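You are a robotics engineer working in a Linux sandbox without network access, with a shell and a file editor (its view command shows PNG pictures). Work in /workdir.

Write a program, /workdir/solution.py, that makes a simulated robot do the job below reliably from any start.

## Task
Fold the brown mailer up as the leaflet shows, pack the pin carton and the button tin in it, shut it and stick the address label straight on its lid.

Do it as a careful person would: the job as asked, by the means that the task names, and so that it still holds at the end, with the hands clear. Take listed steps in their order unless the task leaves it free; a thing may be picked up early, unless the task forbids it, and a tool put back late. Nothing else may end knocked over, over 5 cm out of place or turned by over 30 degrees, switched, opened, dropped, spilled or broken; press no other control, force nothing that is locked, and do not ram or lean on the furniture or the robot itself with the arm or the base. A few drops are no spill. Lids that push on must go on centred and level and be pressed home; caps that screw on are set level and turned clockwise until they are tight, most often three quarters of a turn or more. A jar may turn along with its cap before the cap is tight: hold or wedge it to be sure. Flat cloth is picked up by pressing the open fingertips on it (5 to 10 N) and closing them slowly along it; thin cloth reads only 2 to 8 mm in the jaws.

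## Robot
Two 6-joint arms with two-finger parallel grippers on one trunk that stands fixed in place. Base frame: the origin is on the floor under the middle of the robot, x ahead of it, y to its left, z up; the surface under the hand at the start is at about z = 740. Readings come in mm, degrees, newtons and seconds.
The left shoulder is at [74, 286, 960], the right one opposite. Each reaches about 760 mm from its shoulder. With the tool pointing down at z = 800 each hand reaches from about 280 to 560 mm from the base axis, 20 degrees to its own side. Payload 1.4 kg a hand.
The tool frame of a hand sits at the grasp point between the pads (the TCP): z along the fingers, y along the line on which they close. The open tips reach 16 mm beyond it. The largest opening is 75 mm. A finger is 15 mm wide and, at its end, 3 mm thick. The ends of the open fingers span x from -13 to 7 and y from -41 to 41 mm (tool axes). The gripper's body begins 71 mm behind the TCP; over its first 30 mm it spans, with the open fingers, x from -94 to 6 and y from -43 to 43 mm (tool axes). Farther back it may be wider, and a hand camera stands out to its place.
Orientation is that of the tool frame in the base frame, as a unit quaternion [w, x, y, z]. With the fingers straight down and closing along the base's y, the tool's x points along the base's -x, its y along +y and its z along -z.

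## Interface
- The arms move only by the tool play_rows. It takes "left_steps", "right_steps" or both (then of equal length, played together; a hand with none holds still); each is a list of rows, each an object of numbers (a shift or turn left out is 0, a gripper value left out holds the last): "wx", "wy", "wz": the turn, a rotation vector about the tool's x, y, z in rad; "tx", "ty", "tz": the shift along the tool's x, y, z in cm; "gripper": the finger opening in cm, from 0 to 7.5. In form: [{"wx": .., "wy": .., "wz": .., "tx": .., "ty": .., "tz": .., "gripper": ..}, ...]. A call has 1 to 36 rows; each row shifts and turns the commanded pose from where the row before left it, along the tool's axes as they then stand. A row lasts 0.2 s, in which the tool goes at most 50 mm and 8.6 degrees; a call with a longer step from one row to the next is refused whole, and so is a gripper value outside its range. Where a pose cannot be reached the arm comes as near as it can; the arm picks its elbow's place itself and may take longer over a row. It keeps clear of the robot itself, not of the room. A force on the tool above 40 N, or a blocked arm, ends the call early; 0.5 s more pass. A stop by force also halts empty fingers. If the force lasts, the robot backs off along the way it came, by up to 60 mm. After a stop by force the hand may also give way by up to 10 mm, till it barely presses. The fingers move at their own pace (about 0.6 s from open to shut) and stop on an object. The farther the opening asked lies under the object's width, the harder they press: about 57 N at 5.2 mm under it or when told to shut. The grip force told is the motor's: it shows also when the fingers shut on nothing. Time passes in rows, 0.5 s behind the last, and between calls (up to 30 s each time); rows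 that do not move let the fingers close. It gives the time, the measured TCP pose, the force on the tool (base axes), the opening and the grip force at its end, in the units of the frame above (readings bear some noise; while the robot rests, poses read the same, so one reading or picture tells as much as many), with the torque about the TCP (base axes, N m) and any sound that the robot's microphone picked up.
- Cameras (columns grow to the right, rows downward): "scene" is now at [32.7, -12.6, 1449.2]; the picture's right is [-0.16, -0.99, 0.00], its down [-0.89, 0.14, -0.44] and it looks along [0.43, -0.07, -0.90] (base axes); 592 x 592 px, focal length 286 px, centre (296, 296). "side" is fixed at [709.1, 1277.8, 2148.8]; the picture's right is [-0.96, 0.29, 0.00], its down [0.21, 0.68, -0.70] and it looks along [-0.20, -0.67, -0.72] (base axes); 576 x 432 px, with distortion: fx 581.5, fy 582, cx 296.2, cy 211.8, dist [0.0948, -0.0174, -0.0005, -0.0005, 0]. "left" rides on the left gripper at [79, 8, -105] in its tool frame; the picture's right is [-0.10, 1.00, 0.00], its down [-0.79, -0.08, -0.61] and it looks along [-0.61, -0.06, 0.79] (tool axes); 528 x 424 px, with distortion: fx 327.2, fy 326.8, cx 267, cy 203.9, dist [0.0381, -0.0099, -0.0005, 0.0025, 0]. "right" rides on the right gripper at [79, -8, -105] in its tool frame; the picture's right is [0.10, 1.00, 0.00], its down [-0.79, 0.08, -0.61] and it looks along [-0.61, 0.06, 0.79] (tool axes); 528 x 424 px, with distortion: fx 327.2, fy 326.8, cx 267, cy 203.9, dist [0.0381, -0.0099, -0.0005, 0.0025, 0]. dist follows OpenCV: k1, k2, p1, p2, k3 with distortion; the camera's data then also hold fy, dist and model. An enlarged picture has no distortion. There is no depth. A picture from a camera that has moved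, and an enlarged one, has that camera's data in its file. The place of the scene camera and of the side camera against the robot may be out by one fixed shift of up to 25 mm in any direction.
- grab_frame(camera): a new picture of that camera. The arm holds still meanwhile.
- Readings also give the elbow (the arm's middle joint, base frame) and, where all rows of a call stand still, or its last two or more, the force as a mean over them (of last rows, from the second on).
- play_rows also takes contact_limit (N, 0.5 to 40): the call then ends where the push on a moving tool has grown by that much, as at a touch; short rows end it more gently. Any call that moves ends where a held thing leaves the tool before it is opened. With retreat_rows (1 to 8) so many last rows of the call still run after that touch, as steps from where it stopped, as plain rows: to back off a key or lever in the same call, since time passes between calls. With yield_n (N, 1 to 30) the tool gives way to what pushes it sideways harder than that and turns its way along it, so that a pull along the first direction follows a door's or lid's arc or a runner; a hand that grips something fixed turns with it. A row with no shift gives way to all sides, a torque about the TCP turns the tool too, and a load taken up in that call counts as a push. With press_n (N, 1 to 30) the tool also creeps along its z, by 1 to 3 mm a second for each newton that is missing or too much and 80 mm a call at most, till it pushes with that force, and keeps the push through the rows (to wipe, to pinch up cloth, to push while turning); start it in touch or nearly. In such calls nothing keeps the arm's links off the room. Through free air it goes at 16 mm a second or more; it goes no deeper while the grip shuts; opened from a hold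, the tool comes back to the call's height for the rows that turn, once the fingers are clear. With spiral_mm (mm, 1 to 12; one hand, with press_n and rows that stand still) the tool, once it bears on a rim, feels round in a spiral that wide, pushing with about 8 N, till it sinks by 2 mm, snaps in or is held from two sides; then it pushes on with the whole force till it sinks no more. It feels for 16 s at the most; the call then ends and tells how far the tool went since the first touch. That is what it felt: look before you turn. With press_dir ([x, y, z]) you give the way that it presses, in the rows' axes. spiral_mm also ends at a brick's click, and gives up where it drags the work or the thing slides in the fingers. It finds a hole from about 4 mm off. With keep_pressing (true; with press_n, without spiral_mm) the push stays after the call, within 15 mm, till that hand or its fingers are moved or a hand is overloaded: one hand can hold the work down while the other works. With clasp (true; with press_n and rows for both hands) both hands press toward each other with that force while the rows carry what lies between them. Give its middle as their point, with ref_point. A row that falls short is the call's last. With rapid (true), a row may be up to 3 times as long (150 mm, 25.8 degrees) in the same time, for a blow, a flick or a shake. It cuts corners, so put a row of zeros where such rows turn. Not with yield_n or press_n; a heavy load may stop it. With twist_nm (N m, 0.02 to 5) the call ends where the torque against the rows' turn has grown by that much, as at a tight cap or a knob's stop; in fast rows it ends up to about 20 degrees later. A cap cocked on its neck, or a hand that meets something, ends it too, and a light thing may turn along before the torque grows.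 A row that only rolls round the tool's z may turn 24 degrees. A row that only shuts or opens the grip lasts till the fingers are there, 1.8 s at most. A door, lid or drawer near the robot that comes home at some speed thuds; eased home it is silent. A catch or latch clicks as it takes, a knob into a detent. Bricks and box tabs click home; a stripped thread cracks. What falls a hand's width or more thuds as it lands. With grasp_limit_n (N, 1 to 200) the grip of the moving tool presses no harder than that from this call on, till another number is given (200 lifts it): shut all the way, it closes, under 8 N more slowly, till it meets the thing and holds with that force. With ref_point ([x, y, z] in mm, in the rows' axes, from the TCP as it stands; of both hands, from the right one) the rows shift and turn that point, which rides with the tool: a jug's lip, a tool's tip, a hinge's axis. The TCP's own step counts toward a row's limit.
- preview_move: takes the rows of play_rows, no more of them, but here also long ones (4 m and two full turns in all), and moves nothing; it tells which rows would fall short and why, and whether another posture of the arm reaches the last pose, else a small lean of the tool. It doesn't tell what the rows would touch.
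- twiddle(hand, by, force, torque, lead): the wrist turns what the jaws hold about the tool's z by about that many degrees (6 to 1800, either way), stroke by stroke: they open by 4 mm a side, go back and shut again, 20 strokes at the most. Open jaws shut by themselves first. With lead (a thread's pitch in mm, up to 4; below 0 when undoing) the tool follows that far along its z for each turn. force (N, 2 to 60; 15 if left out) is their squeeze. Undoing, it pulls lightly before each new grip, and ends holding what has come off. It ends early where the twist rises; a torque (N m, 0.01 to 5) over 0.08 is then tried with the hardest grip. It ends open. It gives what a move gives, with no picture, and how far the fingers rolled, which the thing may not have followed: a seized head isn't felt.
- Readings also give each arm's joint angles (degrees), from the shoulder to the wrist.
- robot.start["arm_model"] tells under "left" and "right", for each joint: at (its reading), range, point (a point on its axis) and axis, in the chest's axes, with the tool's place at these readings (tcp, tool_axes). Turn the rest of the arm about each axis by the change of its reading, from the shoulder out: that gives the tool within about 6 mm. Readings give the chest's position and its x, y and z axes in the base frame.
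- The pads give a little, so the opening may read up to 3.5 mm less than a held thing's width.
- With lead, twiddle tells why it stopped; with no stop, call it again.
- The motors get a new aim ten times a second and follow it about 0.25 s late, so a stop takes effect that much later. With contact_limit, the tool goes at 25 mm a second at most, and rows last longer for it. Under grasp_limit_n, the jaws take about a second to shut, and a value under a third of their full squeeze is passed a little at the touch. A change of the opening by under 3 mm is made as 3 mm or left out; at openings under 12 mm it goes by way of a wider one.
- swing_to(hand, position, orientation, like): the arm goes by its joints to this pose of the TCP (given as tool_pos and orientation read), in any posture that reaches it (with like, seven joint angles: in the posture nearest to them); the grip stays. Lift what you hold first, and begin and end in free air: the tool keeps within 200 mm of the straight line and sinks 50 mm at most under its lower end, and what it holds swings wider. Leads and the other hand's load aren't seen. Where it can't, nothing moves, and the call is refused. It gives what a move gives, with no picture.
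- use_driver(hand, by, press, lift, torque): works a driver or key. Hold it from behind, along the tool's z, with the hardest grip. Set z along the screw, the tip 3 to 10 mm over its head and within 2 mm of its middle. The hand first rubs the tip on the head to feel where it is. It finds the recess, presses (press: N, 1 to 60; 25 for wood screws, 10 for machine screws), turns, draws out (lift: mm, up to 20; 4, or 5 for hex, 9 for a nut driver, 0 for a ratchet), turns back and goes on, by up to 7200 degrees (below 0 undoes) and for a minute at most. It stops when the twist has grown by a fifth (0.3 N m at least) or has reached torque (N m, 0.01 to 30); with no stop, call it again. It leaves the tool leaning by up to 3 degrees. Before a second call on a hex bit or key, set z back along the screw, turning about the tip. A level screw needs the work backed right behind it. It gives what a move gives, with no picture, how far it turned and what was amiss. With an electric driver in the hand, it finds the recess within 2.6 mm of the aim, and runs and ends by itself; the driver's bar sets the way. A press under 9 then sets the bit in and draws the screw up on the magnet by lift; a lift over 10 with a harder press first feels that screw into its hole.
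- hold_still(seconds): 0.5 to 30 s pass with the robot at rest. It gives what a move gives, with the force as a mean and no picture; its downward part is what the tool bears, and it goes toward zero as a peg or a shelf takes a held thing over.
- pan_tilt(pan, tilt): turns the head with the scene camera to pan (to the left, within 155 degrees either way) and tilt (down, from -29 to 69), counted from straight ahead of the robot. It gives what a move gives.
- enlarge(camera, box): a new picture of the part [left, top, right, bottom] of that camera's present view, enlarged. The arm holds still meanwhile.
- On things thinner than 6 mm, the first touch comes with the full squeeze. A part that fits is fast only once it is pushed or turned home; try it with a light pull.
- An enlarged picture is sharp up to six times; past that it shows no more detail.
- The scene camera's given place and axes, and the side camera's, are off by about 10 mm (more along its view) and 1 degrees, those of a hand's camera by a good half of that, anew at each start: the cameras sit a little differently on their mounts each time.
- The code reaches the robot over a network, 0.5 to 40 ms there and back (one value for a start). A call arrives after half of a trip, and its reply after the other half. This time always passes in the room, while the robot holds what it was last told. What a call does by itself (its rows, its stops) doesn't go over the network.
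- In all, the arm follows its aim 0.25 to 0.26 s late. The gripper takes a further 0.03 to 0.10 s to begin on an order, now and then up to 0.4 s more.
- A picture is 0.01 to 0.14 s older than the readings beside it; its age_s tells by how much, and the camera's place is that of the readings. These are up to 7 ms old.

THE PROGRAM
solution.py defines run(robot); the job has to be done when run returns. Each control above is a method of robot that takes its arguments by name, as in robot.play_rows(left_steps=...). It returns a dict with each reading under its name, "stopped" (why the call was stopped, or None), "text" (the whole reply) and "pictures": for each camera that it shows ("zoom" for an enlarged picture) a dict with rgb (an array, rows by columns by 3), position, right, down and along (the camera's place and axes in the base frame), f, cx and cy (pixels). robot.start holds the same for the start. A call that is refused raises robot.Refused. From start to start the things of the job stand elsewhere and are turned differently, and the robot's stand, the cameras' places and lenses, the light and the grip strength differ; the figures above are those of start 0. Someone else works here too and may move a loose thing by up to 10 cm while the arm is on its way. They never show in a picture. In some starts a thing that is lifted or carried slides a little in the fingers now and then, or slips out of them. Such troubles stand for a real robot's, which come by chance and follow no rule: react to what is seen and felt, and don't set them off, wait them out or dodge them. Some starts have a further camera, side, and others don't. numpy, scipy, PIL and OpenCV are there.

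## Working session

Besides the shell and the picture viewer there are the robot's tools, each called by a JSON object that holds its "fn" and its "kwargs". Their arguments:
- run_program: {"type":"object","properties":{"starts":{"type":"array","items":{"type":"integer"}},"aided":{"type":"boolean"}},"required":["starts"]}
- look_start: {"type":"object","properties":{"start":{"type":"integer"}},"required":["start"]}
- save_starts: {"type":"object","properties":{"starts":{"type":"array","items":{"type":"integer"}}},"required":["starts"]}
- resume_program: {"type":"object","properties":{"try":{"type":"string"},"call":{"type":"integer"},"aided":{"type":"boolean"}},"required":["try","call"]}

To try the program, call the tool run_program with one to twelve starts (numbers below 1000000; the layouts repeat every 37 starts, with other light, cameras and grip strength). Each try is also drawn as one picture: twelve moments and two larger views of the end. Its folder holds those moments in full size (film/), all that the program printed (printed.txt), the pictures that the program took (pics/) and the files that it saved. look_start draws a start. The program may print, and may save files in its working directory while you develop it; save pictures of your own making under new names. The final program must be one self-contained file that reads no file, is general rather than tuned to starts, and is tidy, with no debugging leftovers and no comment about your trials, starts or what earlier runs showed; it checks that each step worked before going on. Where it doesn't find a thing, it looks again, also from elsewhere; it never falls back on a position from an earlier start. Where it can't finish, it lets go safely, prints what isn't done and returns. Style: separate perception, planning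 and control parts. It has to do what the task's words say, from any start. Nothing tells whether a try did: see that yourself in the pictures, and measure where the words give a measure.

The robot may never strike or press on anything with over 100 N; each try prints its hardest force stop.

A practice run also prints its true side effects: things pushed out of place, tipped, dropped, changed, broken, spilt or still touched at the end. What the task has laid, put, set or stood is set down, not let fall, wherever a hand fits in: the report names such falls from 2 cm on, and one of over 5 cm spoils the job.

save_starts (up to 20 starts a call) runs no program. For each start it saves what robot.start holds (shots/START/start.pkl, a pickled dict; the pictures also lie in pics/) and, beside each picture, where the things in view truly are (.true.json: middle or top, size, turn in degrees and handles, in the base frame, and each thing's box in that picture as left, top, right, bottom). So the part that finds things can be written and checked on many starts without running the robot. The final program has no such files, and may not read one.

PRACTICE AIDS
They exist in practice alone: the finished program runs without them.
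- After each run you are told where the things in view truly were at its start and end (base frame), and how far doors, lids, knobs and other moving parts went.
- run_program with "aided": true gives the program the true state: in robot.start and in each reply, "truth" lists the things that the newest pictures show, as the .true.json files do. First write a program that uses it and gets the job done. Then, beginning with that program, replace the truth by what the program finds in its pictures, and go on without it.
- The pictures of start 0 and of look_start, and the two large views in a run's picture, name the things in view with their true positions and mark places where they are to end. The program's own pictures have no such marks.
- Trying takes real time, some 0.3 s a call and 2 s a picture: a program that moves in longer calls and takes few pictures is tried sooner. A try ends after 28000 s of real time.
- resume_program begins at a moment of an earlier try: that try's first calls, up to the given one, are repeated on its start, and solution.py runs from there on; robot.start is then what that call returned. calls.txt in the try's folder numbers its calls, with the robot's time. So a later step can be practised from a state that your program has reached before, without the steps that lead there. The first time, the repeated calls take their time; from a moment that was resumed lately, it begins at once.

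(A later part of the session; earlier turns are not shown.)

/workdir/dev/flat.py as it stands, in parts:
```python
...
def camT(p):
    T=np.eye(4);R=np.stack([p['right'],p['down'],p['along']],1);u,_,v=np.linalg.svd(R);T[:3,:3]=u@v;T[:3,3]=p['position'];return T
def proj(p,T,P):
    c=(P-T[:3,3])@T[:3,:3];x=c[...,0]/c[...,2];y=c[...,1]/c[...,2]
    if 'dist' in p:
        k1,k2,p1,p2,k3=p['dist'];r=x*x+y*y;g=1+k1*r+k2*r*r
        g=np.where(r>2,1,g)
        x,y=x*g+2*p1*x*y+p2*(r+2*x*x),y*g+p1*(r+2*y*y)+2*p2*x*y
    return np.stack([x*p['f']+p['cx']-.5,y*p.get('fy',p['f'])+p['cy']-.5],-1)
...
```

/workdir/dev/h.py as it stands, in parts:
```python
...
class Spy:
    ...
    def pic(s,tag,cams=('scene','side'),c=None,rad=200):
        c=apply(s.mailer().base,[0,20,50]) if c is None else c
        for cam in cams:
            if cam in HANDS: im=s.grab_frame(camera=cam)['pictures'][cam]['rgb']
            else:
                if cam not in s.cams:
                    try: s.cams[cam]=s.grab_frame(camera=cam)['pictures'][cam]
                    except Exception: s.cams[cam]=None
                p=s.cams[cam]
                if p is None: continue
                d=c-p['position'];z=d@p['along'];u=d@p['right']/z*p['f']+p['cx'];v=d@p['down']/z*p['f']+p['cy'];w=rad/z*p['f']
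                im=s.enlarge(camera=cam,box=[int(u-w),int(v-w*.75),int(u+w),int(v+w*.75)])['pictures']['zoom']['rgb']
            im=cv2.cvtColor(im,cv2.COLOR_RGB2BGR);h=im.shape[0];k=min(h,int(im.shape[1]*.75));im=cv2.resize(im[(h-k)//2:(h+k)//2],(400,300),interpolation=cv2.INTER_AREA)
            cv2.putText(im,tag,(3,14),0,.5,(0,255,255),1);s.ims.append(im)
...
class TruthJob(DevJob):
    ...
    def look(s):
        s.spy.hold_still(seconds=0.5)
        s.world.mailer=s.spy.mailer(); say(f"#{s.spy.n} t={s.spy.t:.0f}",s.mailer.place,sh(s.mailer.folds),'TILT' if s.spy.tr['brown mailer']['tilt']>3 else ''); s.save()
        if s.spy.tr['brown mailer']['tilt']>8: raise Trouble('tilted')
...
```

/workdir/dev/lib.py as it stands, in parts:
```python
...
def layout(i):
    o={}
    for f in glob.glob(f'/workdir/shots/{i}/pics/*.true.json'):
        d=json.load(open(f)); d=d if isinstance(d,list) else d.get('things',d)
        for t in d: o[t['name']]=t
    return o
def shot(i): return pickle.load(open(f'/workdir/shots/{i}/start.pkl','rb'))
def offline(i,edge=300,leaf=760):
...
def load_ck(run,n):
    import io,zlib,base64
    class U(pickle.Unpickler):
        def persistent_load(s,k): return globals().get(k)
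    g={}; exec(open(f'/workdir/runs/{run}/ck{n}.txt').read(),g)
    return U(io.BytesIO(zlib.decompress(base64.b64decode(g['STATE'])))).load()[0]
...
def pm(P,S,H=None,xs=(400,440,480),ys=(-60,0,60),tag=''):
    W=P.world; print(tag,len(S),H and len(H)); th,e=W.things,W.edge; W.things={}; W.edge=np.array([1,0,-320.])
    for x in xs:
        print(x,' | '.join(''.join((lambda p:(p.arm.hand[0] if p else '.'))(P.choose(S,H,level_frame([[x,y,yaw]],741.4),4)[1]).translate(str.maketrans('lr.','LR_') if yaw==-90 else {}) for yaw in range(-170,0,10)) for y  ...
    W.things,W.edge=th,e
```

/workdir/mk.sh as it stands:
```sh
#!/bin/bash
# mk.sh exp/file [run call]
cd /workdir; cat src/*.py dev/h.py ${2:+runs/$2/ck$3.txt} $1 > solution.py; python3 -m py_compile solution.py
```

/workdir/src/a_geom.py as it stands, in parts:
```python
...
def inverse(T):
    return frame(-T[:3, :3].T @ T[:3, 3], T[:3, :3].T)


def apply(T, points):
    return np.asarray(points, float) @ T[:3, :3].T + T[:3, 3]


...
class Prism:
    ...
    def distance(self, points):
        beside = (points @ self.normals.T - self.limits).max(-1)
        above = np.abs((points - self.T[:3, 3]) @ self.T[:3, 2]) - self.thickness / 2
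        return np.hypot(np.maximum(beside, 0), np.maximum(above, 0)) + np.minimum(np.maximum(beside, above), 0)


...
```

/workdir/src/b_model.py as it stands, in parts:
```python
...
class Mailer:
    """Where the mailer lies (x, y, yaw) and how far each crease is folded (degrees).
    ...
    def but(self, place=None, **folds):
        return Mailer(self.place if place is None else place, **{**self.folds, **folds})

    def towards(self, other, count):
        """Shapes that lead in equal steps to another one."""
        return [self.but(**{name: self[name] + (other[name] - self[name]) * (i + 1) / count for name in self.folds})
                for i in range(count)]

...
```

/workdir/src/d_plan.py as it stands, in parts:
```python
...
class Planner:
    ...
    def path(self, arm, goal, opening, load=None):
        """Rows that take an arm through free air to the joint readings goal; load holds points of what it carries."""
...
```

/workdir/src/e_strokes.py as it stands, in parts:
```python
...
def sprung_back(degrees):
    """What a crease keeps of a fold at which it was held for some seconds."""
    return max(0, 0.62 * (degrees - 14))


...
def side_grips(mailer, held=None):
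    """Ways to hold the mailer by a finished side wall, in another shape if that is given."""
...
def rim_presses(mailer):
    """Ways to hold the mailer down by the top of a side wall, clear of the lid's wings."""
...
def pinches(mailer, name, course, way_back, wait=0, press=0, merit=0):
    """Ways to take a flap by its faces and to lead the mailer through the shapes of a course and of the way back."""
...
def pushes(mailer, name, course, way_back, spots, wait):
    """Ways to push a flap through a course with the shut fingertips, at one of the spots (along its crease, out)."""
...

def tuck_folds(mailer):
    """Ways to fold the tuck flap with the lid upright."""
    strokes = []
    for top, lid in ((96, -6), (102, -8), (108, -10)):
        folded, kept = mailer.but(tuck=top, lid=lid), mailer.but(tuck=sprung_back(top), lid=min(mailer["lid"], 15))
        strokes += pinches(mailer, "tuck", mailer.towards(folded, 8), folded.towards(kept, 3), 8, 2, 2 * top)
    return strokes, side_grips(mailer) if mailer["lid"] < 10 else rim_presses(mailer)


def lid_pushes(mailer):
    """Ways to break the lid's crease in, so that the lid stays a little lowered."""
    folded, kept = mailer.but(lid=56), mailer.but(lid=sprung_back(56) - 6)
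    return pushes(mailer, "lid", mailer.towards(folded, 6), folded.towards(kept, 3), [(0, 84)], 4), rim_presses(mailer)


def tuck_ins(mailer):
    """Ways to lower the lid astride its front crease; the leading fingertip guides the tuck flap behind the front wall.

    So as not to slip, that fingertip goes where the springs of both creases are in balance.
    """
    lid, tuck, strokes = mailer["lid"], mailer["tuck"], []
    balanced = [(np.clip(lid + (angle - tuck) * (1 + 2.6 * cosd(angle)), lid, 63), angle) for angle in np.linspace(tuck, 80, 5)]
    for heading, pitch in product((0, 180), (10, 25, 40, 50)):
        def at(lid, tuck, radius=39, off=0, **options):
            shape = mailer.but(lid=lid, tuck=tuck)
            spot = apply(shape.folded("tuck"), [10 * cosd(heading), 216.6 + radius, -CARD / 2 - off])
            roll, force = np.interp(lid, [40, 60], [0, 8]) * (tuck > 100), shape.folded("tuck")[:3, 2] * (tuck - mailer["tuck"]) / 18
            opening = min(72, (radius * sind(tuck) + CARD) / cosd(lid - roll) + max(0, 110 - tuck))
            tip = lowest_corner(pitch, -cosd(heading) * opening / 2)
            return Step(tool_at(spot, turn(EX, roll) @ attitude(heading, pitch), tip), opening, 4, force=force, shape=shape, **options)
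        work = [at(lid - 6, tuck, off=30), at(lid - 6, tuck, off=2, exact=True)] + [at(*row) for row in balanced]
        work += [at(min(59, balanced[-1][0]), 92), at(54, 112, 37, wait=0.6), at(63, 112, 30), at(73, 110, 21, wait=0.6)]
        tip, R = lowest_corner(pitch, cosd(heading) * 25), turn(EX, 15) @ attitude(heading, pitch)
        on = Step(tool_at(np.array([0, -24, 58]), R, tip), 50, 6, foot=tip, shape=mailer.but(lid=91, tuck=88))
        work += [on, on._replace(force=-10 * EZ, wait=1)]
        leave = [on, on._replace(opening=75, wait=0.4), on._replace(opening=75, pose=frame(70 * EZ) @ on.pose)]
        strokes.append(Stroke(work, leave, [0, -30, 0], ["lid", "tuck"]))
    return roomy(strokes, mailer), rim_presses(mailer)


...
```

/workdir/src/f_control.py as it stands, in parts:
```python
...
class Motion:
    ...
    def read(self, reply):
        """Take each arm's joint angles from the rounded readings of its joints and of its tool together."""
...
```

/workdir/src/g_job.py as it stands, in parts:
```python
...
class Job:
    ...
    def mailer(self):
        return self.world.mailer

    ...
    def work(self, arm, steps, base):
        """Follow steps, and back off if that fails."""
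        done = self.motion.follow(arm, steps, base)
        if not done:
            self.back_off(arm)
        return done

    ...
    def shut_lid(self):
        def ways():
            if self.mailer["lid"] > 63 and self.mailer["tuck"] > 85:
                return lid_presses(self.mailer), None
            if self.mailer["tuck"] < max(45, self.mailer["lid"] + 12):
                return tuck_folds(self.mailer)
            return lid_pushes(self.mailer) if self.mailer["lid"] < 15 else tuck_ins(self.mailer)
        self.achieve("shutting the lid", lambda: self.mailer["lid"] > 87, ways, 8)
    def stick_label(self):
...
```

```bash
cd /workdir && cat > /tmp/a.py <<'E'
exec(open('/workdir/dev/lib.py').read())
d=load_ck('095_start28',463); W=d['world']; P=d['planner']; m=W.mailer
S,H=tuck_folds(m); xs=(410,440,470,500,530)
for top in (96,102,108): pm(P,[s for s in S if s.work[-1].shape['tuck']==top],H,xs=xs,tag=f'tuck{top}')
W.mailer=m=m.but(tuck=54);pm(P,*lid_pushes(m),xs=xs,tag='lid')
W.mailer=m=m.but(lid=27,tuck=54); pm(P,*tuck_ins(m),xs=xs,tag='in')
E
time python3 /tmp/a.py
```

```text
tuck96 6 2
410 ........_.lll.l.. | .r.r...._...ll.l. | ..rrrr.._.....ll.
440 ..r.....Lllllll.. | .rrr...._..lllll. | ..rrrrr._....lll.
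470 .rr.....Lllllll.. | .rrrr..._.llllll. | ..rrrrrr_...llll.
500 .rrr...._llllll.. | .rrrrr.._lllllll. | ..rrrrrr_..lllll.
530 ..rrr..._.lllll.. | .rrrrrrr_lllllll. | ..rrrrrr_llllll..
tuck102 6 2
410 ........_........ | ........_........ | ........_........
440 ........_..llll.. | ........_....l.l. | ..rrr..._........
470 ........Lllllll.. | .r......_...llll. | ..rrrr.._........
500 ........_llllll.. | .rrr...._..lllll. | ..rrrrr._....lll.
530 ..r....._.lllll.. | .rrrr..._lllllll. | ..rrrrrr_...lll..
tuck108 6 2
410 ........_........ | ........_........ | ........_........
440 ........_.....l.. | ........_........ | ........_........
470 ........_..llll.. | ........_........ | ........_........
500 ........_llllll.. | ........_....lll. | ..rrr..._........
530 ........_.lllll.. | .r......_..lllll. | ..rrrr.._........
lid 500 28
410 .rrrrrrrRrlllllll | .rrrrrrrLllllllll | .rrrrrllLlllllll.
440 rrrrrrrrRrllllllr | rrrrrrrrLllllllll | rrrrrrrrLllllllll
470 rrrrrrrrRrlllllll | rrrrrrrrRllllllll | rrrrrrrrLllllllll
500 rrrrrrrrRrlllllll | rrrrrrrrRllllllll | rrrrrrrrLllllllll
530 rrrrrrrrRllllllll | rrrrrrrrLllllllll | rrrrrrrrLllllllll
in 8 28
410 .rrrrrrrLllllll.. | .rrrrrrlLlllllll. | ..rrrrrlLlllllll.
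440 .rrrrrrrRllllll.. | .rrrrrrrLlllllll. | ..rrrrrrLlllllll.
470 ..rrrrrrRllllll.. | ..rrrrrrLllllll.. | ..rrrrrrLllllll..
500 ...rrrrrRllllll.. | ..rrrrrrRllllll.. | ..rrrrrrLllllll..
530 ...rrrrr_.llll... | ...rrrrr_lllll... | ...rrrr._lllll...
real	1m23.207s
user	1m19.847s
sys	0m0.933s
```

```bash
cd /workdir && python3 - <<'E'
p='src/e_strokes.py'; s=open(p).read()
a=s.index('def tuck_folds'); b=s.index('def tuck_ins')
s=s[:a]+'''def tuck_folds(mailer):
    """Ways to break the tuck flap's crease in with the lid upright."""
    strokes = []
    for top in (80, 88, 96):
        folded, kept = mailer.but(tuck=top, lid=-5), mailer.but(tuck=sprung_back(top), lid=min(mailer["lid"], 15))
        strokes += pinches(mailer, "tuck", mailer.towards(folded, 8), folded.towards(kept, 3), 3, 2, top)
    return strokes, side_grips(mailer)


def top_pushes(mailer, name, top, radius):
    """Ways to push the tuck flap or the lid over, so that it keeps a part of that fold."""
    folded, kept = mailer.but(**{name: top}), mailer.but(**{name: sprung_back(top) - 6})
    return pushes(mailer, name, mailer.towards(folded, 6), folded.towards(kept, 3), [(0, radius)], 5), rim_presses(mailer)


'''+s[b:]
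open(p,'w').write(s)
p='src/g_job.py'; s=open(p).read()
s=s.replace('''            if self.mailer["tuck"] < max(45, self.mailer["lid"] + 12):
                return tuck_folds(self.mailer)
            return lid_pushes(self.mailer) if self.mailer["lid"] < 15 else tuck_ins(self.mailer)''','''            if self.mailer["lid"] > 15:
                return tuck_ins(self.mailer)
            if self.mailer["tuck"] < 28:
                return tuck_folds(self.mailer)
            if self.mailer["tuck"] < 54:
                return top_pushes(self.mailer, "tuck", 116, 38)
            return top_pushes(self.mailer, "lid", 58, 84)''')
open(p,'w').write(s)
E
cat > exp/t9.py <<'E'
JOB=TruthJob
def main(j,spy):
    j.shut_lid(); spy.pic('s')
    j.stick_label(); spy.pic('l'); t=spy.tr['address label']; print(apply(inverse(spy.mailer().base),t['centre']),t); j.look()
E
./mk.sh exp/t9.py 095_start28 479
```

```text
(no output)
```

{"fn": "resume_program", "kwargs": {"try": "095_start28", "call": 479, "aided": true}}

```text
start 28: the program ran to its end; ended at 1675 s after 99 calls; force stops 0; side effects: none; picture: runs/097_start28/film.png
truly, at the start (base frame, mm): brown mailer middle [403.0, -1.0, 741.0], turned -98.0 degrees; pin carton middle [676.0, 223.0, 748.0], turned -140.0 degrees; brown mailer inside top [406.0, -2.0, 743.0], turned -98.0 degrees; button tin middle [388.0, 336.0, 748.0], turned 18.0 degrees; address label middle [608.0, -337.0, 815.0], turned -78.0 degrees; brown mailer right front ear middle [307.0, -103.0, 741.0], turned to -0.0 degrees (shut 90.0, open 0.0); brown mailer left front ear middle [337.0, 122.0, 741.0], turned to -0.0 degrees (shut 90.0, open 0.0); brown mailer right outer wall middle [386.0, -123.0, 741.0],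 turned to -0.0 degrees (shut 90.0, open 0.0); brown mailer left wall top middle [423.0, 152.0, 741.0], turned to 0.0 degrees (shut 90.0, open 0.0); brown mailer left inner wall middle [427.0, 184.0, 741.0], turned to 0.0 degrees (shut 90.0, open 0.0); brown mailer left outer wall middle [419.0, 120.0, 741.0], turned to -0.0 degrees (shut 90.0, open 0.0); brown mailer right wall top middle [382.0, -155.0, 741.0], turned to 0.0 degrees (shut 90.0, open 0.0); brown mailer front wall middle [321.0, 10.0, 741.0], turned to -0.0 degrees (shut 90.0, open 0.0); brown mailer right inner wall middle [378.0, -186.0, 741.0], turned to 0.0 degrees (shut 90.0, open 0.0); brown mailer right back ear middle [468.0, -125.0, 741.0], turned to 0.0 degrees (shut 90.0, open 0.0); brown mailer left back ear middle [498.0, 101.0, 741.0], turned to 0.0 degrees (shut 90.0, open 0.0)
truly, at the end (base frame, mm): brown mailer middle [447.0, 0.0, 741.0], turned -86.0 degrees; pin carton middle [444.0, 33.0, 751.0], turned -176.0 degrees; brown mailer inside top [451.0, 1.0, 743.0], turned -86.0 degrees; button tin middle [453.0, -34.0, 751.0], turned 4.0 degrees; address label middle [447.0, -24.0, 799.0], turned -85.0 degrees; brown mailer lid middle [447.0, 0.0, 797.0], turned to 91.5 degrees (shut 90.0, open 0.0); brown mailer right wall top middle [454.0, -90.0, 799.0], turned to 92.4 degrees (shut 90.0, open 0.0); brown mailer front wall middle [392.0, -4.0, 770.0], turned to 89.4 degrees (shut 90.0, open 0.0); brown mailer tuck flap middle [395.0, -4.0, 769.0], turned to 88.0 degrees (shut 90.0, open 0.0); brown mailer right lid wing middle [453.0, -77.0, 777.0], turned to 102.7 degrees (shut 90.0, open 0.0); brown mailer right front ear middle [423.0, -92.0, 769.0], turned to 89.5 degrees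 (shut 90.0, open 0.0); brown mailer right inner wall middle [453.0, -86.0, 771.0], turned to 86.9 degrees (shut 90.0, open 0.0); brown mailer right outer wall middle [454.0, -93.0, 771.0], turned to 89.5 degrees (shut 90.0, open 0.0); brown mailer right back ear middle [483.0, -87.0, 769.0], turned to 89.5 degrees (shut 90.0, open 0.0); brown mailer back wall middle [500.0, 5.0, 771.0], turned to 91.0 degrees (shut 90.0, open 0.0); brown mailer left wall top middle [439.0, 90.0, 800.0], turned to 84.0 degrees (shut 90.0, open 0.0)
truly, parts that move: brown mailer right front ear turns from 90 (shut) to 0 (open) degrees: -0 at the start, -0 to 90 on the way, 89.5 at the end; brown mailer left front ear turns from 90 (shut) to 0 (open) degrees: -0 at the start, -0 to -0 on the way, -0 at the end; brown mailer right outer wall turns from 90 (shut) to 0 (open) degrees: -0 at the start, -0 to 90.4 on the way, 89.5 at the end; brown mailer left wall top turns from 90 (shut) to 0 (open) degrees: 0 at the start, 0 to 84 on the way, 84 at the end; brown mailer left inner wall turns from 90 (shut) to 0 (open) degrees: 0 at the start, 0 to 95.3 on the way, 95.2 at the end; brown mailer left outer wall turns from 90 (shut) to 0 (open) degrees: -0 at the start, -0 to 89.5 on the way, 89.5 at the end; brown mailer right wall top turns from 90 (shut) to 0 (open) degrees: 0 at the start, 0 to 93.7 on the way, 92.4 at the end; brown mailer front wall turns from 90 (shut) to 0 (open) degrees: -0 at the start, -0 to 89.8 on the way, 89.4 at the end
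  do left z=[ 0.8  0.  -0.6] at=[-42.  42. 273.] n=13 hold [ 96. -16.  76.] cpu=7
#496 t=1424 [447.   1. -86.] front=90 back=91 lid=5 tuck=49 oR=90 tR=92 iR=87 beR=90 feR=90 wR=103 oL=90 tL=84 iL=95 beL=90 feL=90 wL=103 
  do left z=[ 0.8  0.  -0.6] at=[-42.  25. 268.] n=13 hold [ 96. -16.  76.] cpu=14
#511 t=1472 [447.   1. -86.] front=90 back=90 lid=6 tuck=61 oR=90 tR=92 iR=87 beR=90 feR=90 wR=103 oL=90 tL=84 iL=95 beL=90 feL=90 wL=103 
  do left z=[ 0.6  0.3 -0.8] at=[-30.  60. 218.] n=13 hold [ 96. -16.  76.] cpu=19
#524 t=1515 [447.   1. -86.] front=90 back=91 lid=28 tuck=61 oR=90 tR=92 iR=87 beR=90 feR=90 wR=103 oL=90 tL=84 iL=95 beL=90 feL=90 wL=103 
  do left z=[ 0.6  0.  -0.8] at=[  5.  13. 206.] n=16 hold [ 96. -16.  76.] cpu=19
#539 t=1564 [447.   1. -86.] front=89 back=91 lid=91 tuck=88 oR=90 tR=92 iR=87 beR=90 feR=90 wR=103 oL=90 tL=84 iL=95 beL=90 feL=90 wL=103 
  do right z=[-0.1  0.8 -0.5] at=[360.  56. 106.] n=6  cpu=20
  do left z=[ 0.5  0.  -0.9] at=[ -0.  31. 126.] n=52  cpu=20
[23.9 -1.7 57.6] {'name': 'address label', 'centre': [447.0, -24.0, 799.0], 'size': [60.0, 85.0, 0.0], 'yaw': -85.0, 'tilt': 3, 'foot_top_z': [797.0, 801.0]}
#578 t=1675 [447.   0. -86.] front=89 back=91 lid=92 tuck=88 oR=90 tR=92 iR=87 beR=90 feR=90 wR=103 oL=90 tL=84 iL=95 beL=90 feL=90 wL=103 
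real 395 cpu 21
```

View /workdir/runs/097_start28/film.png

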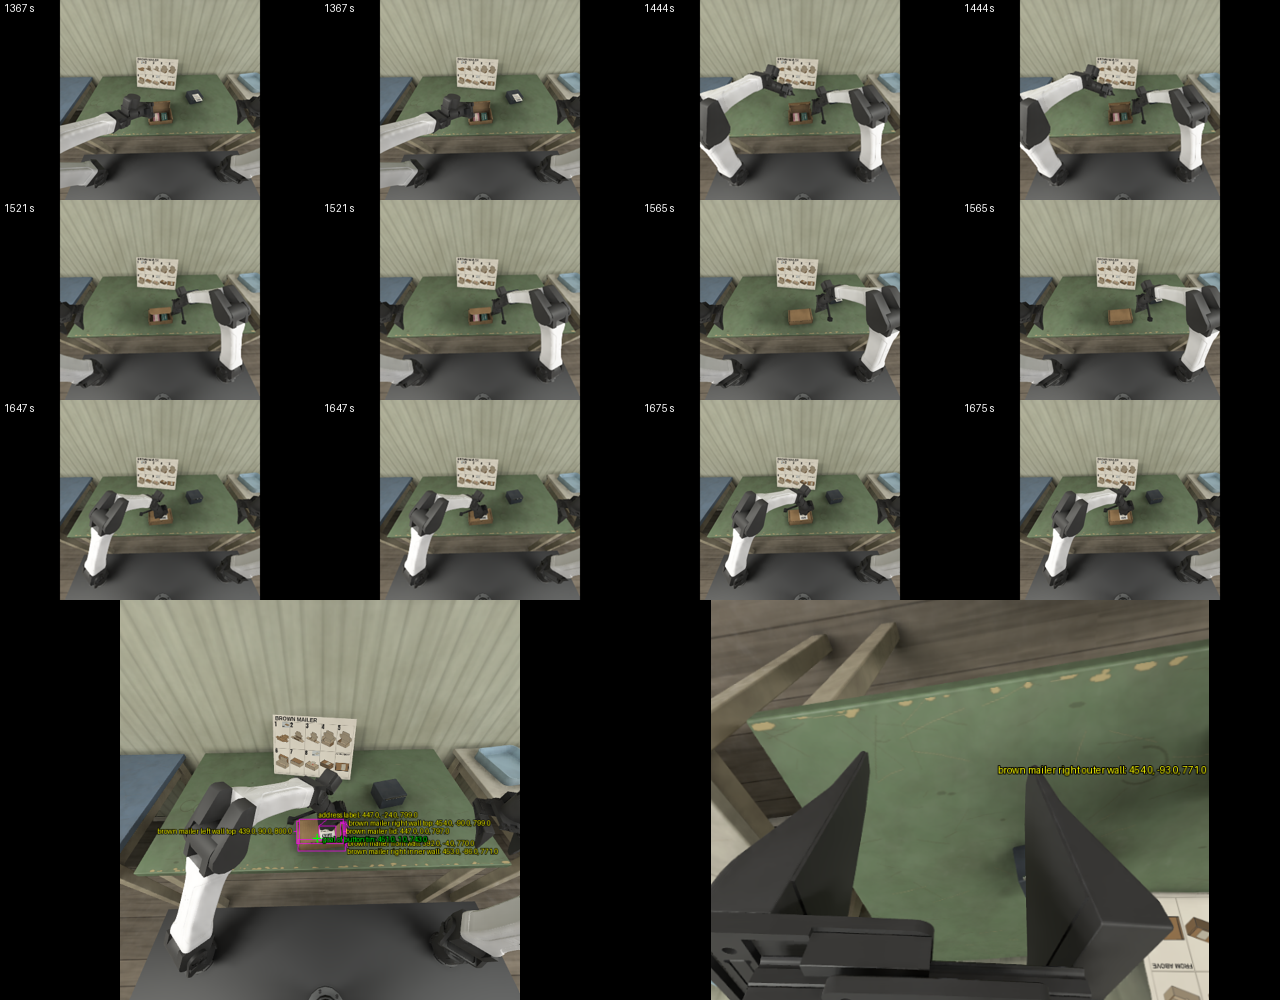

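View /workdir/runs/097_start28/m.png

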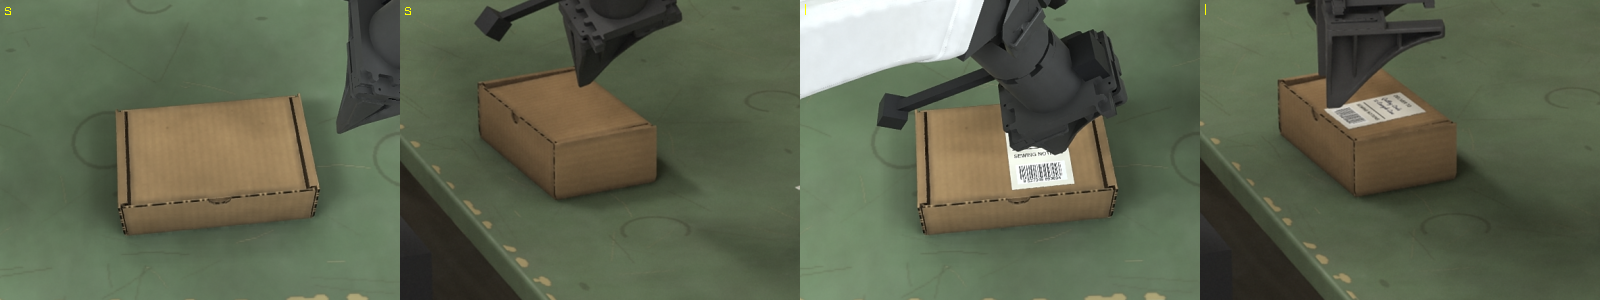

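```bash
cd /workdir && cp -r src old/src_c8 && cat dev/mont.py; ls shots/2/pics shots/3/pics old | head -50; python3 - <<'E'
import pickle,cv2,numpy as np
ims=[]
for i in (0,2,3,5,8,11,14,17,20,23,29,33):
    s=pickle.load(open(f'shots/{i}/start.pkl','rb')); p=s['pictures']['scene']
    print(i,list(s['pictures']),p['rgb'].shape,p['position'],p['f'],p.get('dist'),s.get('head pan, tilt'))
    im=cv2.resize(p['rgb'][...,::-1],(440,440)); cv2.putText(im,str(i),(5,20),0,.7,(0,255,255),2); ims.append(im)
cv2.imwrite('/tmp/m.png',np.vstack([np.hstack(ims[i:i+4]) for i in (0,4,8)]))
print({k:v for k,v in s['pictures']['left'].items() if k!='rgb'})
E
```

```text
import sys,cv2,numpy as np
def mont(files,out,cols=3,w=None,labels=None):
    ims=[cv2.imread(f) if isinstance(f,str) else f for f in files]
    W=w or max(i.shape[1] for i in ims)
    ims=[cv2.resize(i,(W,int(i.shape[0]*W/i.shape[1])),interpolation=cv2.INTER_AREA if W<i.shape[1] else cv2.INTER_CUBIC) for i in ims]
    H=max(i.shape[0] for i in ims)
    rows=(len(ims)+cols-1)//cols
    M=np.zeros((rows*H,cols*W,3),np.uint8)
    for k,i in enumerate(ims):
        r,c=divmod(k,cols); M[r*H:r*H+i.shape[0],c*W:(c+1)*W]=i
        lab=labels[k] if labels else ('/'.join(files[k].split('/')[-3:]) if isinstance(files[k],str) else str(k))
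        cv2.putText(M,lab,(c*W+3,r*H+14),cv2.FONT_HERSHEY_SIMPLEX,0.45,(0,255,255),1)
    cv2.imwrite(out,M)
if __name__=='__main__':
    mont(sys.argv[4:],sys.argv[1],int(sys.argv[2]),int(sys.argv[3]))
old:
exp
src
src_c4
src_c5
src_c6
src_c7
src_c8
src_pressn

shots/2/pics:
000_left.json
000_left.png
000_left.true.json
000_right.json
000_right.png
000_right.true.json
000_scene.json
000_scene.png
000_scene.true.json
000_side.json
000_side.png
000_side.true.json

shots/3/pics:
000_left.json
000_left.png
000_left.true.json
000_right.json
000_right.png
000_right.true.json
000_scene.json
000_scene.png
000_scene.true.json
000_side.json
000_side.png
000_side.true.json
0 ['scene', 'right', 'left', 'side'] (592, 592, 3) [  32.7  -12.6 1449.2] 286.4 None [-9.1, 63.9]
2 ['scene', 'right', 'left', 'side'] (592, 592, 3) [  20.  2068.2 1503.6] 813.3 None None
3 ['scene', 'right', 'left', 'side'] (592, 592, 3) [  44.5  -21.1 1460.6] 256.5 None [-13.1, 56.3]
5 ['scene', 'right', 'left', 'side'] (592, 592, 3) [  35.8   -7.3 1451.2] 306.6 None [-5.1, 62.5]
8 ['scene', 'right', 'left', 'side'] (592, 592, 3) [  24.    -7.6 1442.8] 230.5 None [-6.2, 68.8]
11 ['scene', 'right', 'left', 'side'] (592, 592, 3) [  34.3   14.  1450.6] 222.4 None [9.9, 62.9]
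14 ['scene', 'right', 'left', 'side'] (592, 592, 3) [  43.2   -2.8 1457.1] 297.4 None [-1.8, 58.5]
17 ['scene', 'right', 'left', 'side'] (592, 592, 3) [  43.6   21.4 1459.7] 295.5 None [13.4, 56.9]
20 ['scene', 'right', 'left', 'side'] (592, 592, 3) [ -34.8 1502.5 1289.3] 813.3 None None
23 ['scene', 'right', 'left', 'side'] (592, 592, 3) [  63.6   -7.1 1481. ] 245.9 None [-3.7, 44.9]
29 ['scene', 'right', 'left', 'side'] (592, 592, 3) [ -36.9 1017.3 1299. ] 700.3 None None
33 ['scene', 'right', 'left', 'side'] (592, 592, 3) [  40.1   28.4 1458.4] 277.7 None [18.2, 57.7]
{'position': array([ 191.6,  296.5, 1059.6]), 'right': array([0.1089, 0.994 , 0.0097]), 'down': array([ 0.783 , -0.0917,  0.6153]), 'along': array([ 0.6125, -0.0594, -0.7882]), 'f': 327.2, 'cx': 267.0, 'cy': 203.9, 'fy': 326.8, 'dist': array([ 0.0381, -0.0099, -0.0005,  0.0025,  0.    ]), 'model': 'radial', 'age_s': 0.105}
```

View /tmp/m.png

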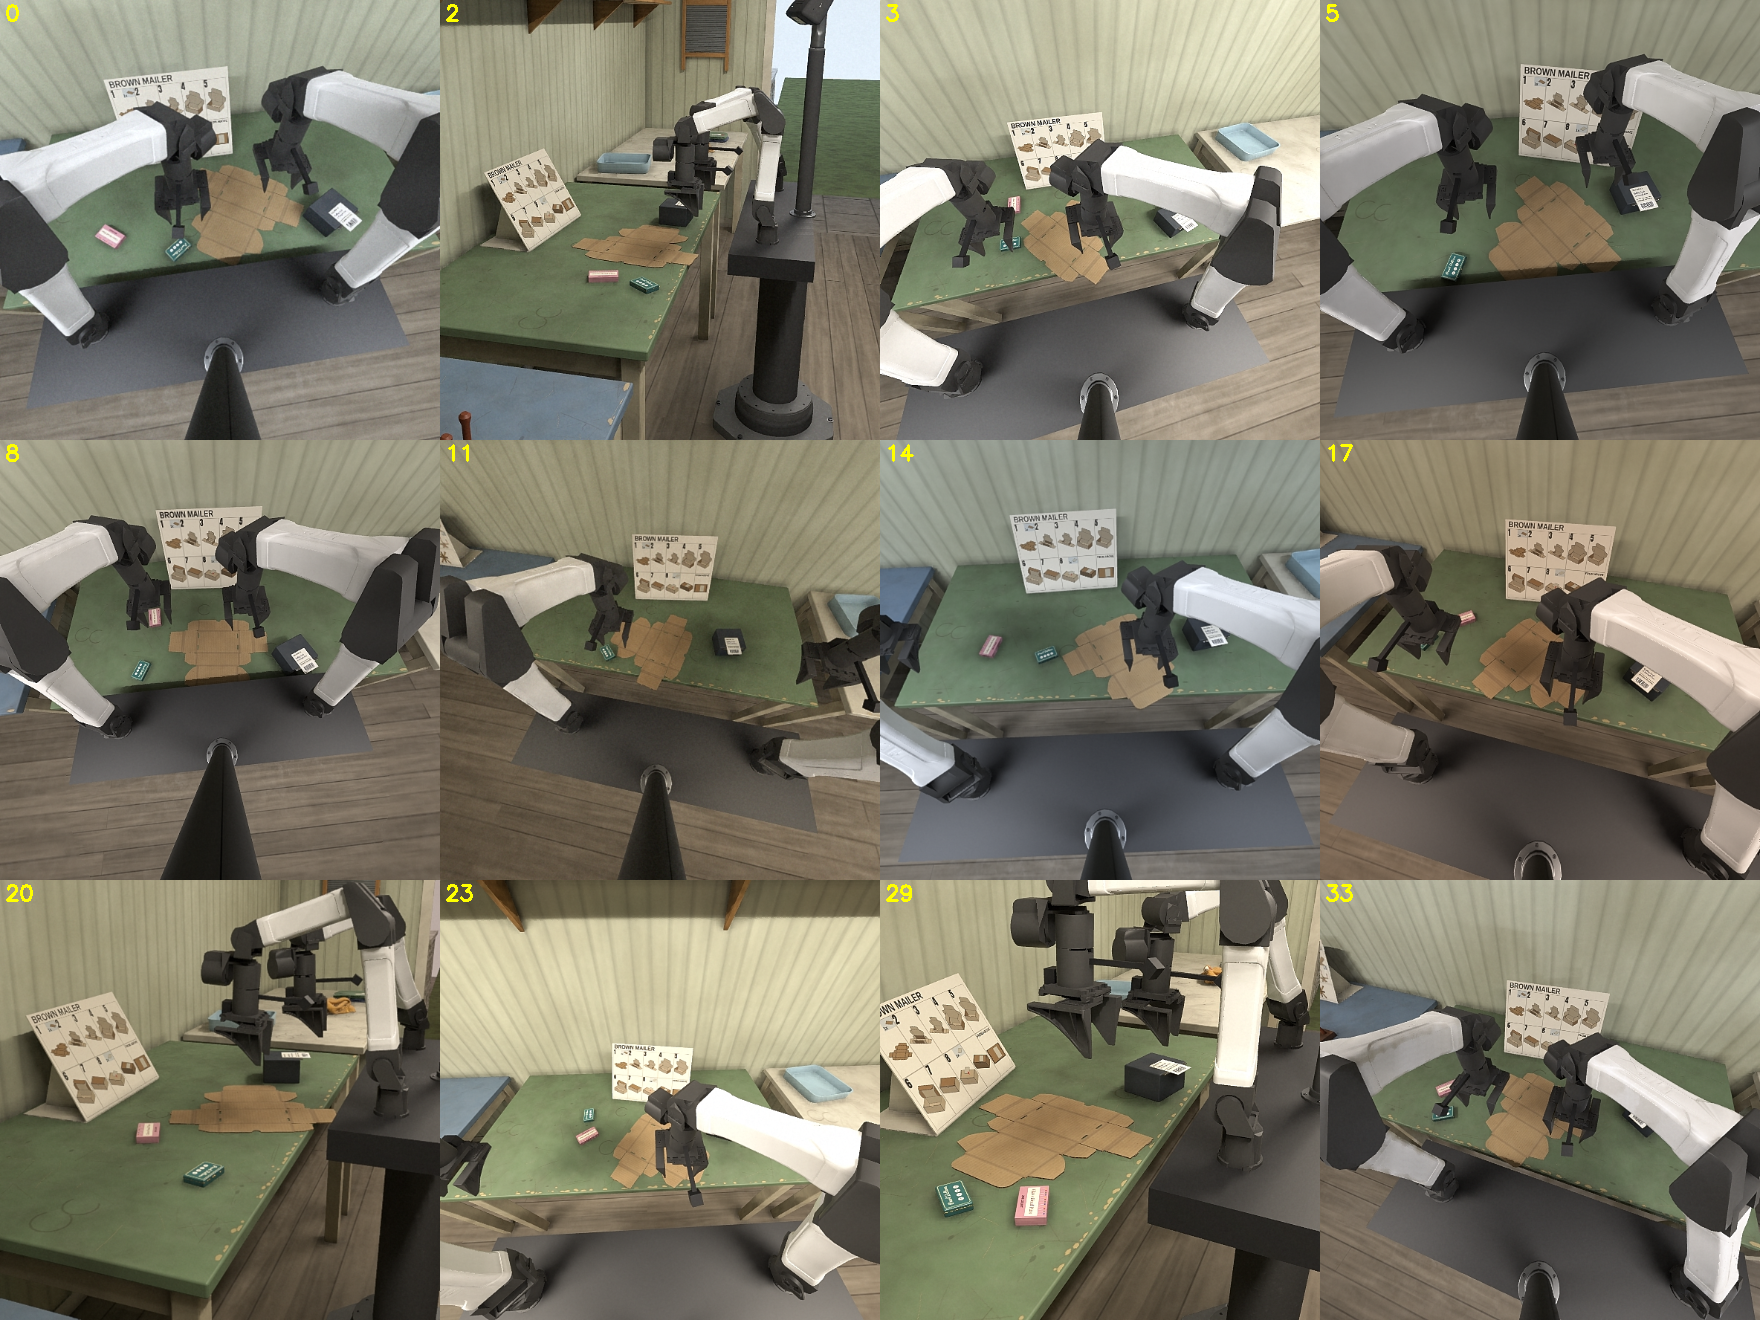

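```bash
cd /workdir && tail -50 runs/005_start1/solution.py; ls runs/097_start28/pics; cat runs/097_start28/pics/*zoom.json | head -c 1500; python3 -c "
import cv2,glob
for f in glob.glob('runs/00[35]_start1/pics/*zoom.png')[:8]+glob.glob('runs/097*/pics/*zoom.png'): print(f,cv2.imread(f).shape)"; ls old/exp /tmp/*.py; head -c 900 runs/003_start1/calls.txt
```

```text
            J = J * weight[:, None]
            step = np.linalg.solve(J.T @ J + 20 * np.eye(6), J.T @ error)
            moved = np.clip(q + step / max(1, np.abs(step).max() / 0.5), low, high)
            if np.abs(moved - q).max() < 1e-5:
                break
            q = moved
        return None


def tool_frame(reply, hand):
    w, x, y, z = reply[hand + "_orientation"]
    return frame(reply[hand + "_tool_pos"], Rotation.from_quat([x, y, z, w]).as_matrix())
import pickle,time
def torows(A,Ts,g=None):
    out=[]
    for B in Ts:
        D=inverse(A)@B; out.append(dict(zip(['wx','wy','wz','tx','ty','tz'],map(float,np.r_[rotvec(D),D[:3,3]/10])))); A=B
        if g is not None: out[-1]['gripper']=g
    return out
def run(robot):
    r=robot.start; log=[]; rng=np.random.default_rng(0)
    m=r['truth'][0]; B=frame(m['centre'],turn(EZ,m['yaw'])); c=apply(B,[0,60,0])
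    ch={h:Chain(r,h) for h in HANDS}; cmd={h:tool_frame(r,h) for h in HANDS}; Q={h:ch[h].solve(cmd[h],ch[h].zero) for h in HANDS}
    def go(h,q,g=7.5):
        n=2
        while True:
            Ts=[ch[h].forward(Q[h]+(q-Q[h])*i/n) for i in range(n+1)]
            if all(gap(a,b)[0]<45 and gap(a,b)[1]<8 for a,b in zip(Ts,Ts[1:])): break
            n+=1
        r=robot.play_rows(**{h+'_steps':torows(cmd[h],Ts[1:]+[Ts[-1]]*5,g)}); cmd[h]=Ts[-1]; Q[h]=q
        d=gap(tool_frame(r,h),cmd[h])
        if d[0]>8 or r['stopped']: print(h,d,r['text'])
        return r
    park={h:ch[h].solve(frame([260,s*450,980],attitude(0)),Q[h]) for h,s in zip(HANDS,(1,-1))}
    for h in HANDS: go(h,park[h])
    for h,s in zip(HANDS,(1,-1)):
        k=0
        while k<45:
            sh=np.array([60,s*300]); hd=np.degrees(np.arctan2(*(c[:2]-sh)[::-1]))
            R=attitude(hd+rng.uniform(-100,100),rng.uniform(-35,35),rng.uniform(-35,35))
            look=R@np.array([-.5,0,.86]); tgt=c+np.r_[rng.uniform(-90,90,2),0]
            if look[2]>-.55: continue
            T=frame(tgt-look*rng.uniform(150,260),R)
            if T[2,3]<860 or T[0,3]<220: continue
            q=ch[h].solve(T,np.radians([40,35,75,60,90,0]),5)
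            if q is None or q[2]<.35: continue
            q0=Q[h]; r=go(h,q); p=robot.grab_frame(camera=h)['pictures'][h]; r2=robot.hold_still(seconds=.5)
            log.append(dict(h=h,q=q,q0=q0,r=r,r2=r2,p=p)); k+=1
        go(h,park[h])
    pickle.dump((robot.start,log),open('log.pkl','wb'))
605_scene.json
605_scene.png
606_zoom.json
606_zoom.png
607_side.json
607_side.png
608_zoom.json
608_zoom.png
642_zoom.json
642_zoom.png
643_zoom.json
643_zoom.png
{"position": [56.8, -1.7, 1471.5], "right": [-0.0166, -0.9999, 0.0], "down": [-0.7657, 0.0127, -0.6431], "along": [0.643, -0.0107, -0.7658], "f": 1163.0, "cx": 314.4, "cy": 114.3, "age_s": 0.026}{"position": [-738.0, -3251.1, 2157.4], "right": [0.9363, -0.3512, 0.0], "down": [-0.118, -0.3147, -0.9418], "along": [0.3307, 0.8818, -0.3362], "f": 5320.0, "cx": 312.3, "cy": 50.9, "age_s": 0.12}{"position": [56.8, -1.7, 1471.5], "right": [-0.0166, -0.9999, 0.0], "down": [-0.7657, 0.0127, -0.6431], "along": [0.643, -0.0107, -0.7658], "f": 1155.1, "cx": 312.2, "cy": 115.6, "age_s": 0.027}{"position": [-738.0, -3251.1, 2157.4], "right": [0.9363, -0.3512, 0.0], "down": [-0.118, -0.3147, -0.9418], "along": [0.3307, 0.8818, -0.3362], "f": 5320.0, "cx": 312.3, "cy": 46.5, "age_s": 0.091}runs/003_start1/pics/004_zoom.png (592, 592, 3)
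runs/003_start1/pics/005_zoom.png (592, 592, 3)
runs/003_start1/pics/007_zoom.png (592, 592, 3)
runs/003_start1/pics/001_zoom.png (592, 592, 3)
runs/003_start1/pics/006_zoom.png (592, 592, 3)
runs/003_start1/pics/003_zoom.png (592, 592, 3)
runs/003_start1/pics/002_zoom.png (592, 592, 3)
runs/097_start28/pics/642_zoom.png (592, 592, 3)
runs/097_start28/pics/643_zoom.png (435, 576, 3)
runs/097_start28/pics/606_zoom.png (592, 592, 3)
runs/097_start28/pics/608_zoom.png (435, 576, 3)
/tmp/a.py
/tmp/b.py
/tmp/c.py
/tmp/k.py

old/exp:
e10.py
e2.py
e3.py
e4.py
e5.py
e6.py
e7.py
e8.py
e9.py
h.py
1 0.1 s enlarge
2 0.1 s enlarge
3 0.1 s enlarge
4 0.2 s enlarge
5 0.2 s enlarge
6 0.3 s enlarge
7 0.3 s enlarge
```

```bash
cd /workdir && cat > /tmp/a.py <<'E'
exec(open('/workdir/dev/lib.py').read())
sys.path.insert(0,'dev'); import flat
np.set_printoptions(precision=2)
rows=[]; maps=[]
for i in range(40):
    st=shot(i);tr=layout(i);b=tr['brown mailer'];m=Mailer([*b['centre'][:2],b['yaw']])
    for c,p in st['pictures'].items():
        if c!='scene': continue
        T=flat.camT(p); g=np.stack(np.meshgrid(np.arange(950,100,-3.),np.arange(750,-750,-3.),[740.],indexing='ij'),-1)[:,:,0]
        uv=flat.proj(p,T,g).astype('f4'); im=cv2.remap(p['rgb'],uv[...,0],uv[...,1],1)
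        L=np.log(cv2.GaussianBlur(im.astype('f4'),(0,0),1)+4); ch=L[...,[0,2]]-L[...,[1]]
        z=(g[...,0]>340)&(g[...,0]<640)&(abs(g[...,1])<450)&(im.max(-1)>25)
        gr=ch[z].sum(1); t=np.median(ch[z][(ch[z][:,0]<np.percentile(ch[z][:,0],20))],0)
        loc=apply(inverse(m.base),g); ins=np.min([s.distance(loc*[1,1,0]+[dx,dy,0]) for s in m.solids for dx,dy in [(0,0)]],0)<=0
        ins=cv2.erode(ins.astype('u1'),np.ones((15,15)))>0; ins&=(ch[...,0]-t[0]>.4)
        k=np.median(ch[ins],0); rows.append(np.r_[t,k-t,np.median(im[ins],0)])
        if i in (0,2,3,8,11,14,17,23,29):
            d=ch-t; o=np.dstack([np.clip(128+d[...,1]*250,0,255),np.clip(L[...,1]*60-150,0,255),np.clip(60+d[...,0]*300,0,255)]).astype('u1'); maps.append(o)
rows=np.array(rows); print(rows.min(0),rows.mean(0),rows.max(0),sep='\n')
cv2.imwrite('/tmp/m.png',np.vstack([np.hstack(maps[i:i+3]) for i in (0,3,6)]))
E
python3 /tmp/a.py
```

```text
[-0.19 -0.36   nan   nan   nan   nan   nan]
[-0.11 -0.29   nan   nan   nan   nan   nan]
[-0.04 -0.19   nan   nan   nan   nan   nan]
numpy/_core/fromnumeric.py:3860: RuntimeWarning: Mean of empty slice.
  return _methods._mean(a, axis=axis, dtype=dtype,
numpy/_core/_methods.py:136: RuntimeWarning: invalid value encountered in divide
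  ret = um.true_divide(
```

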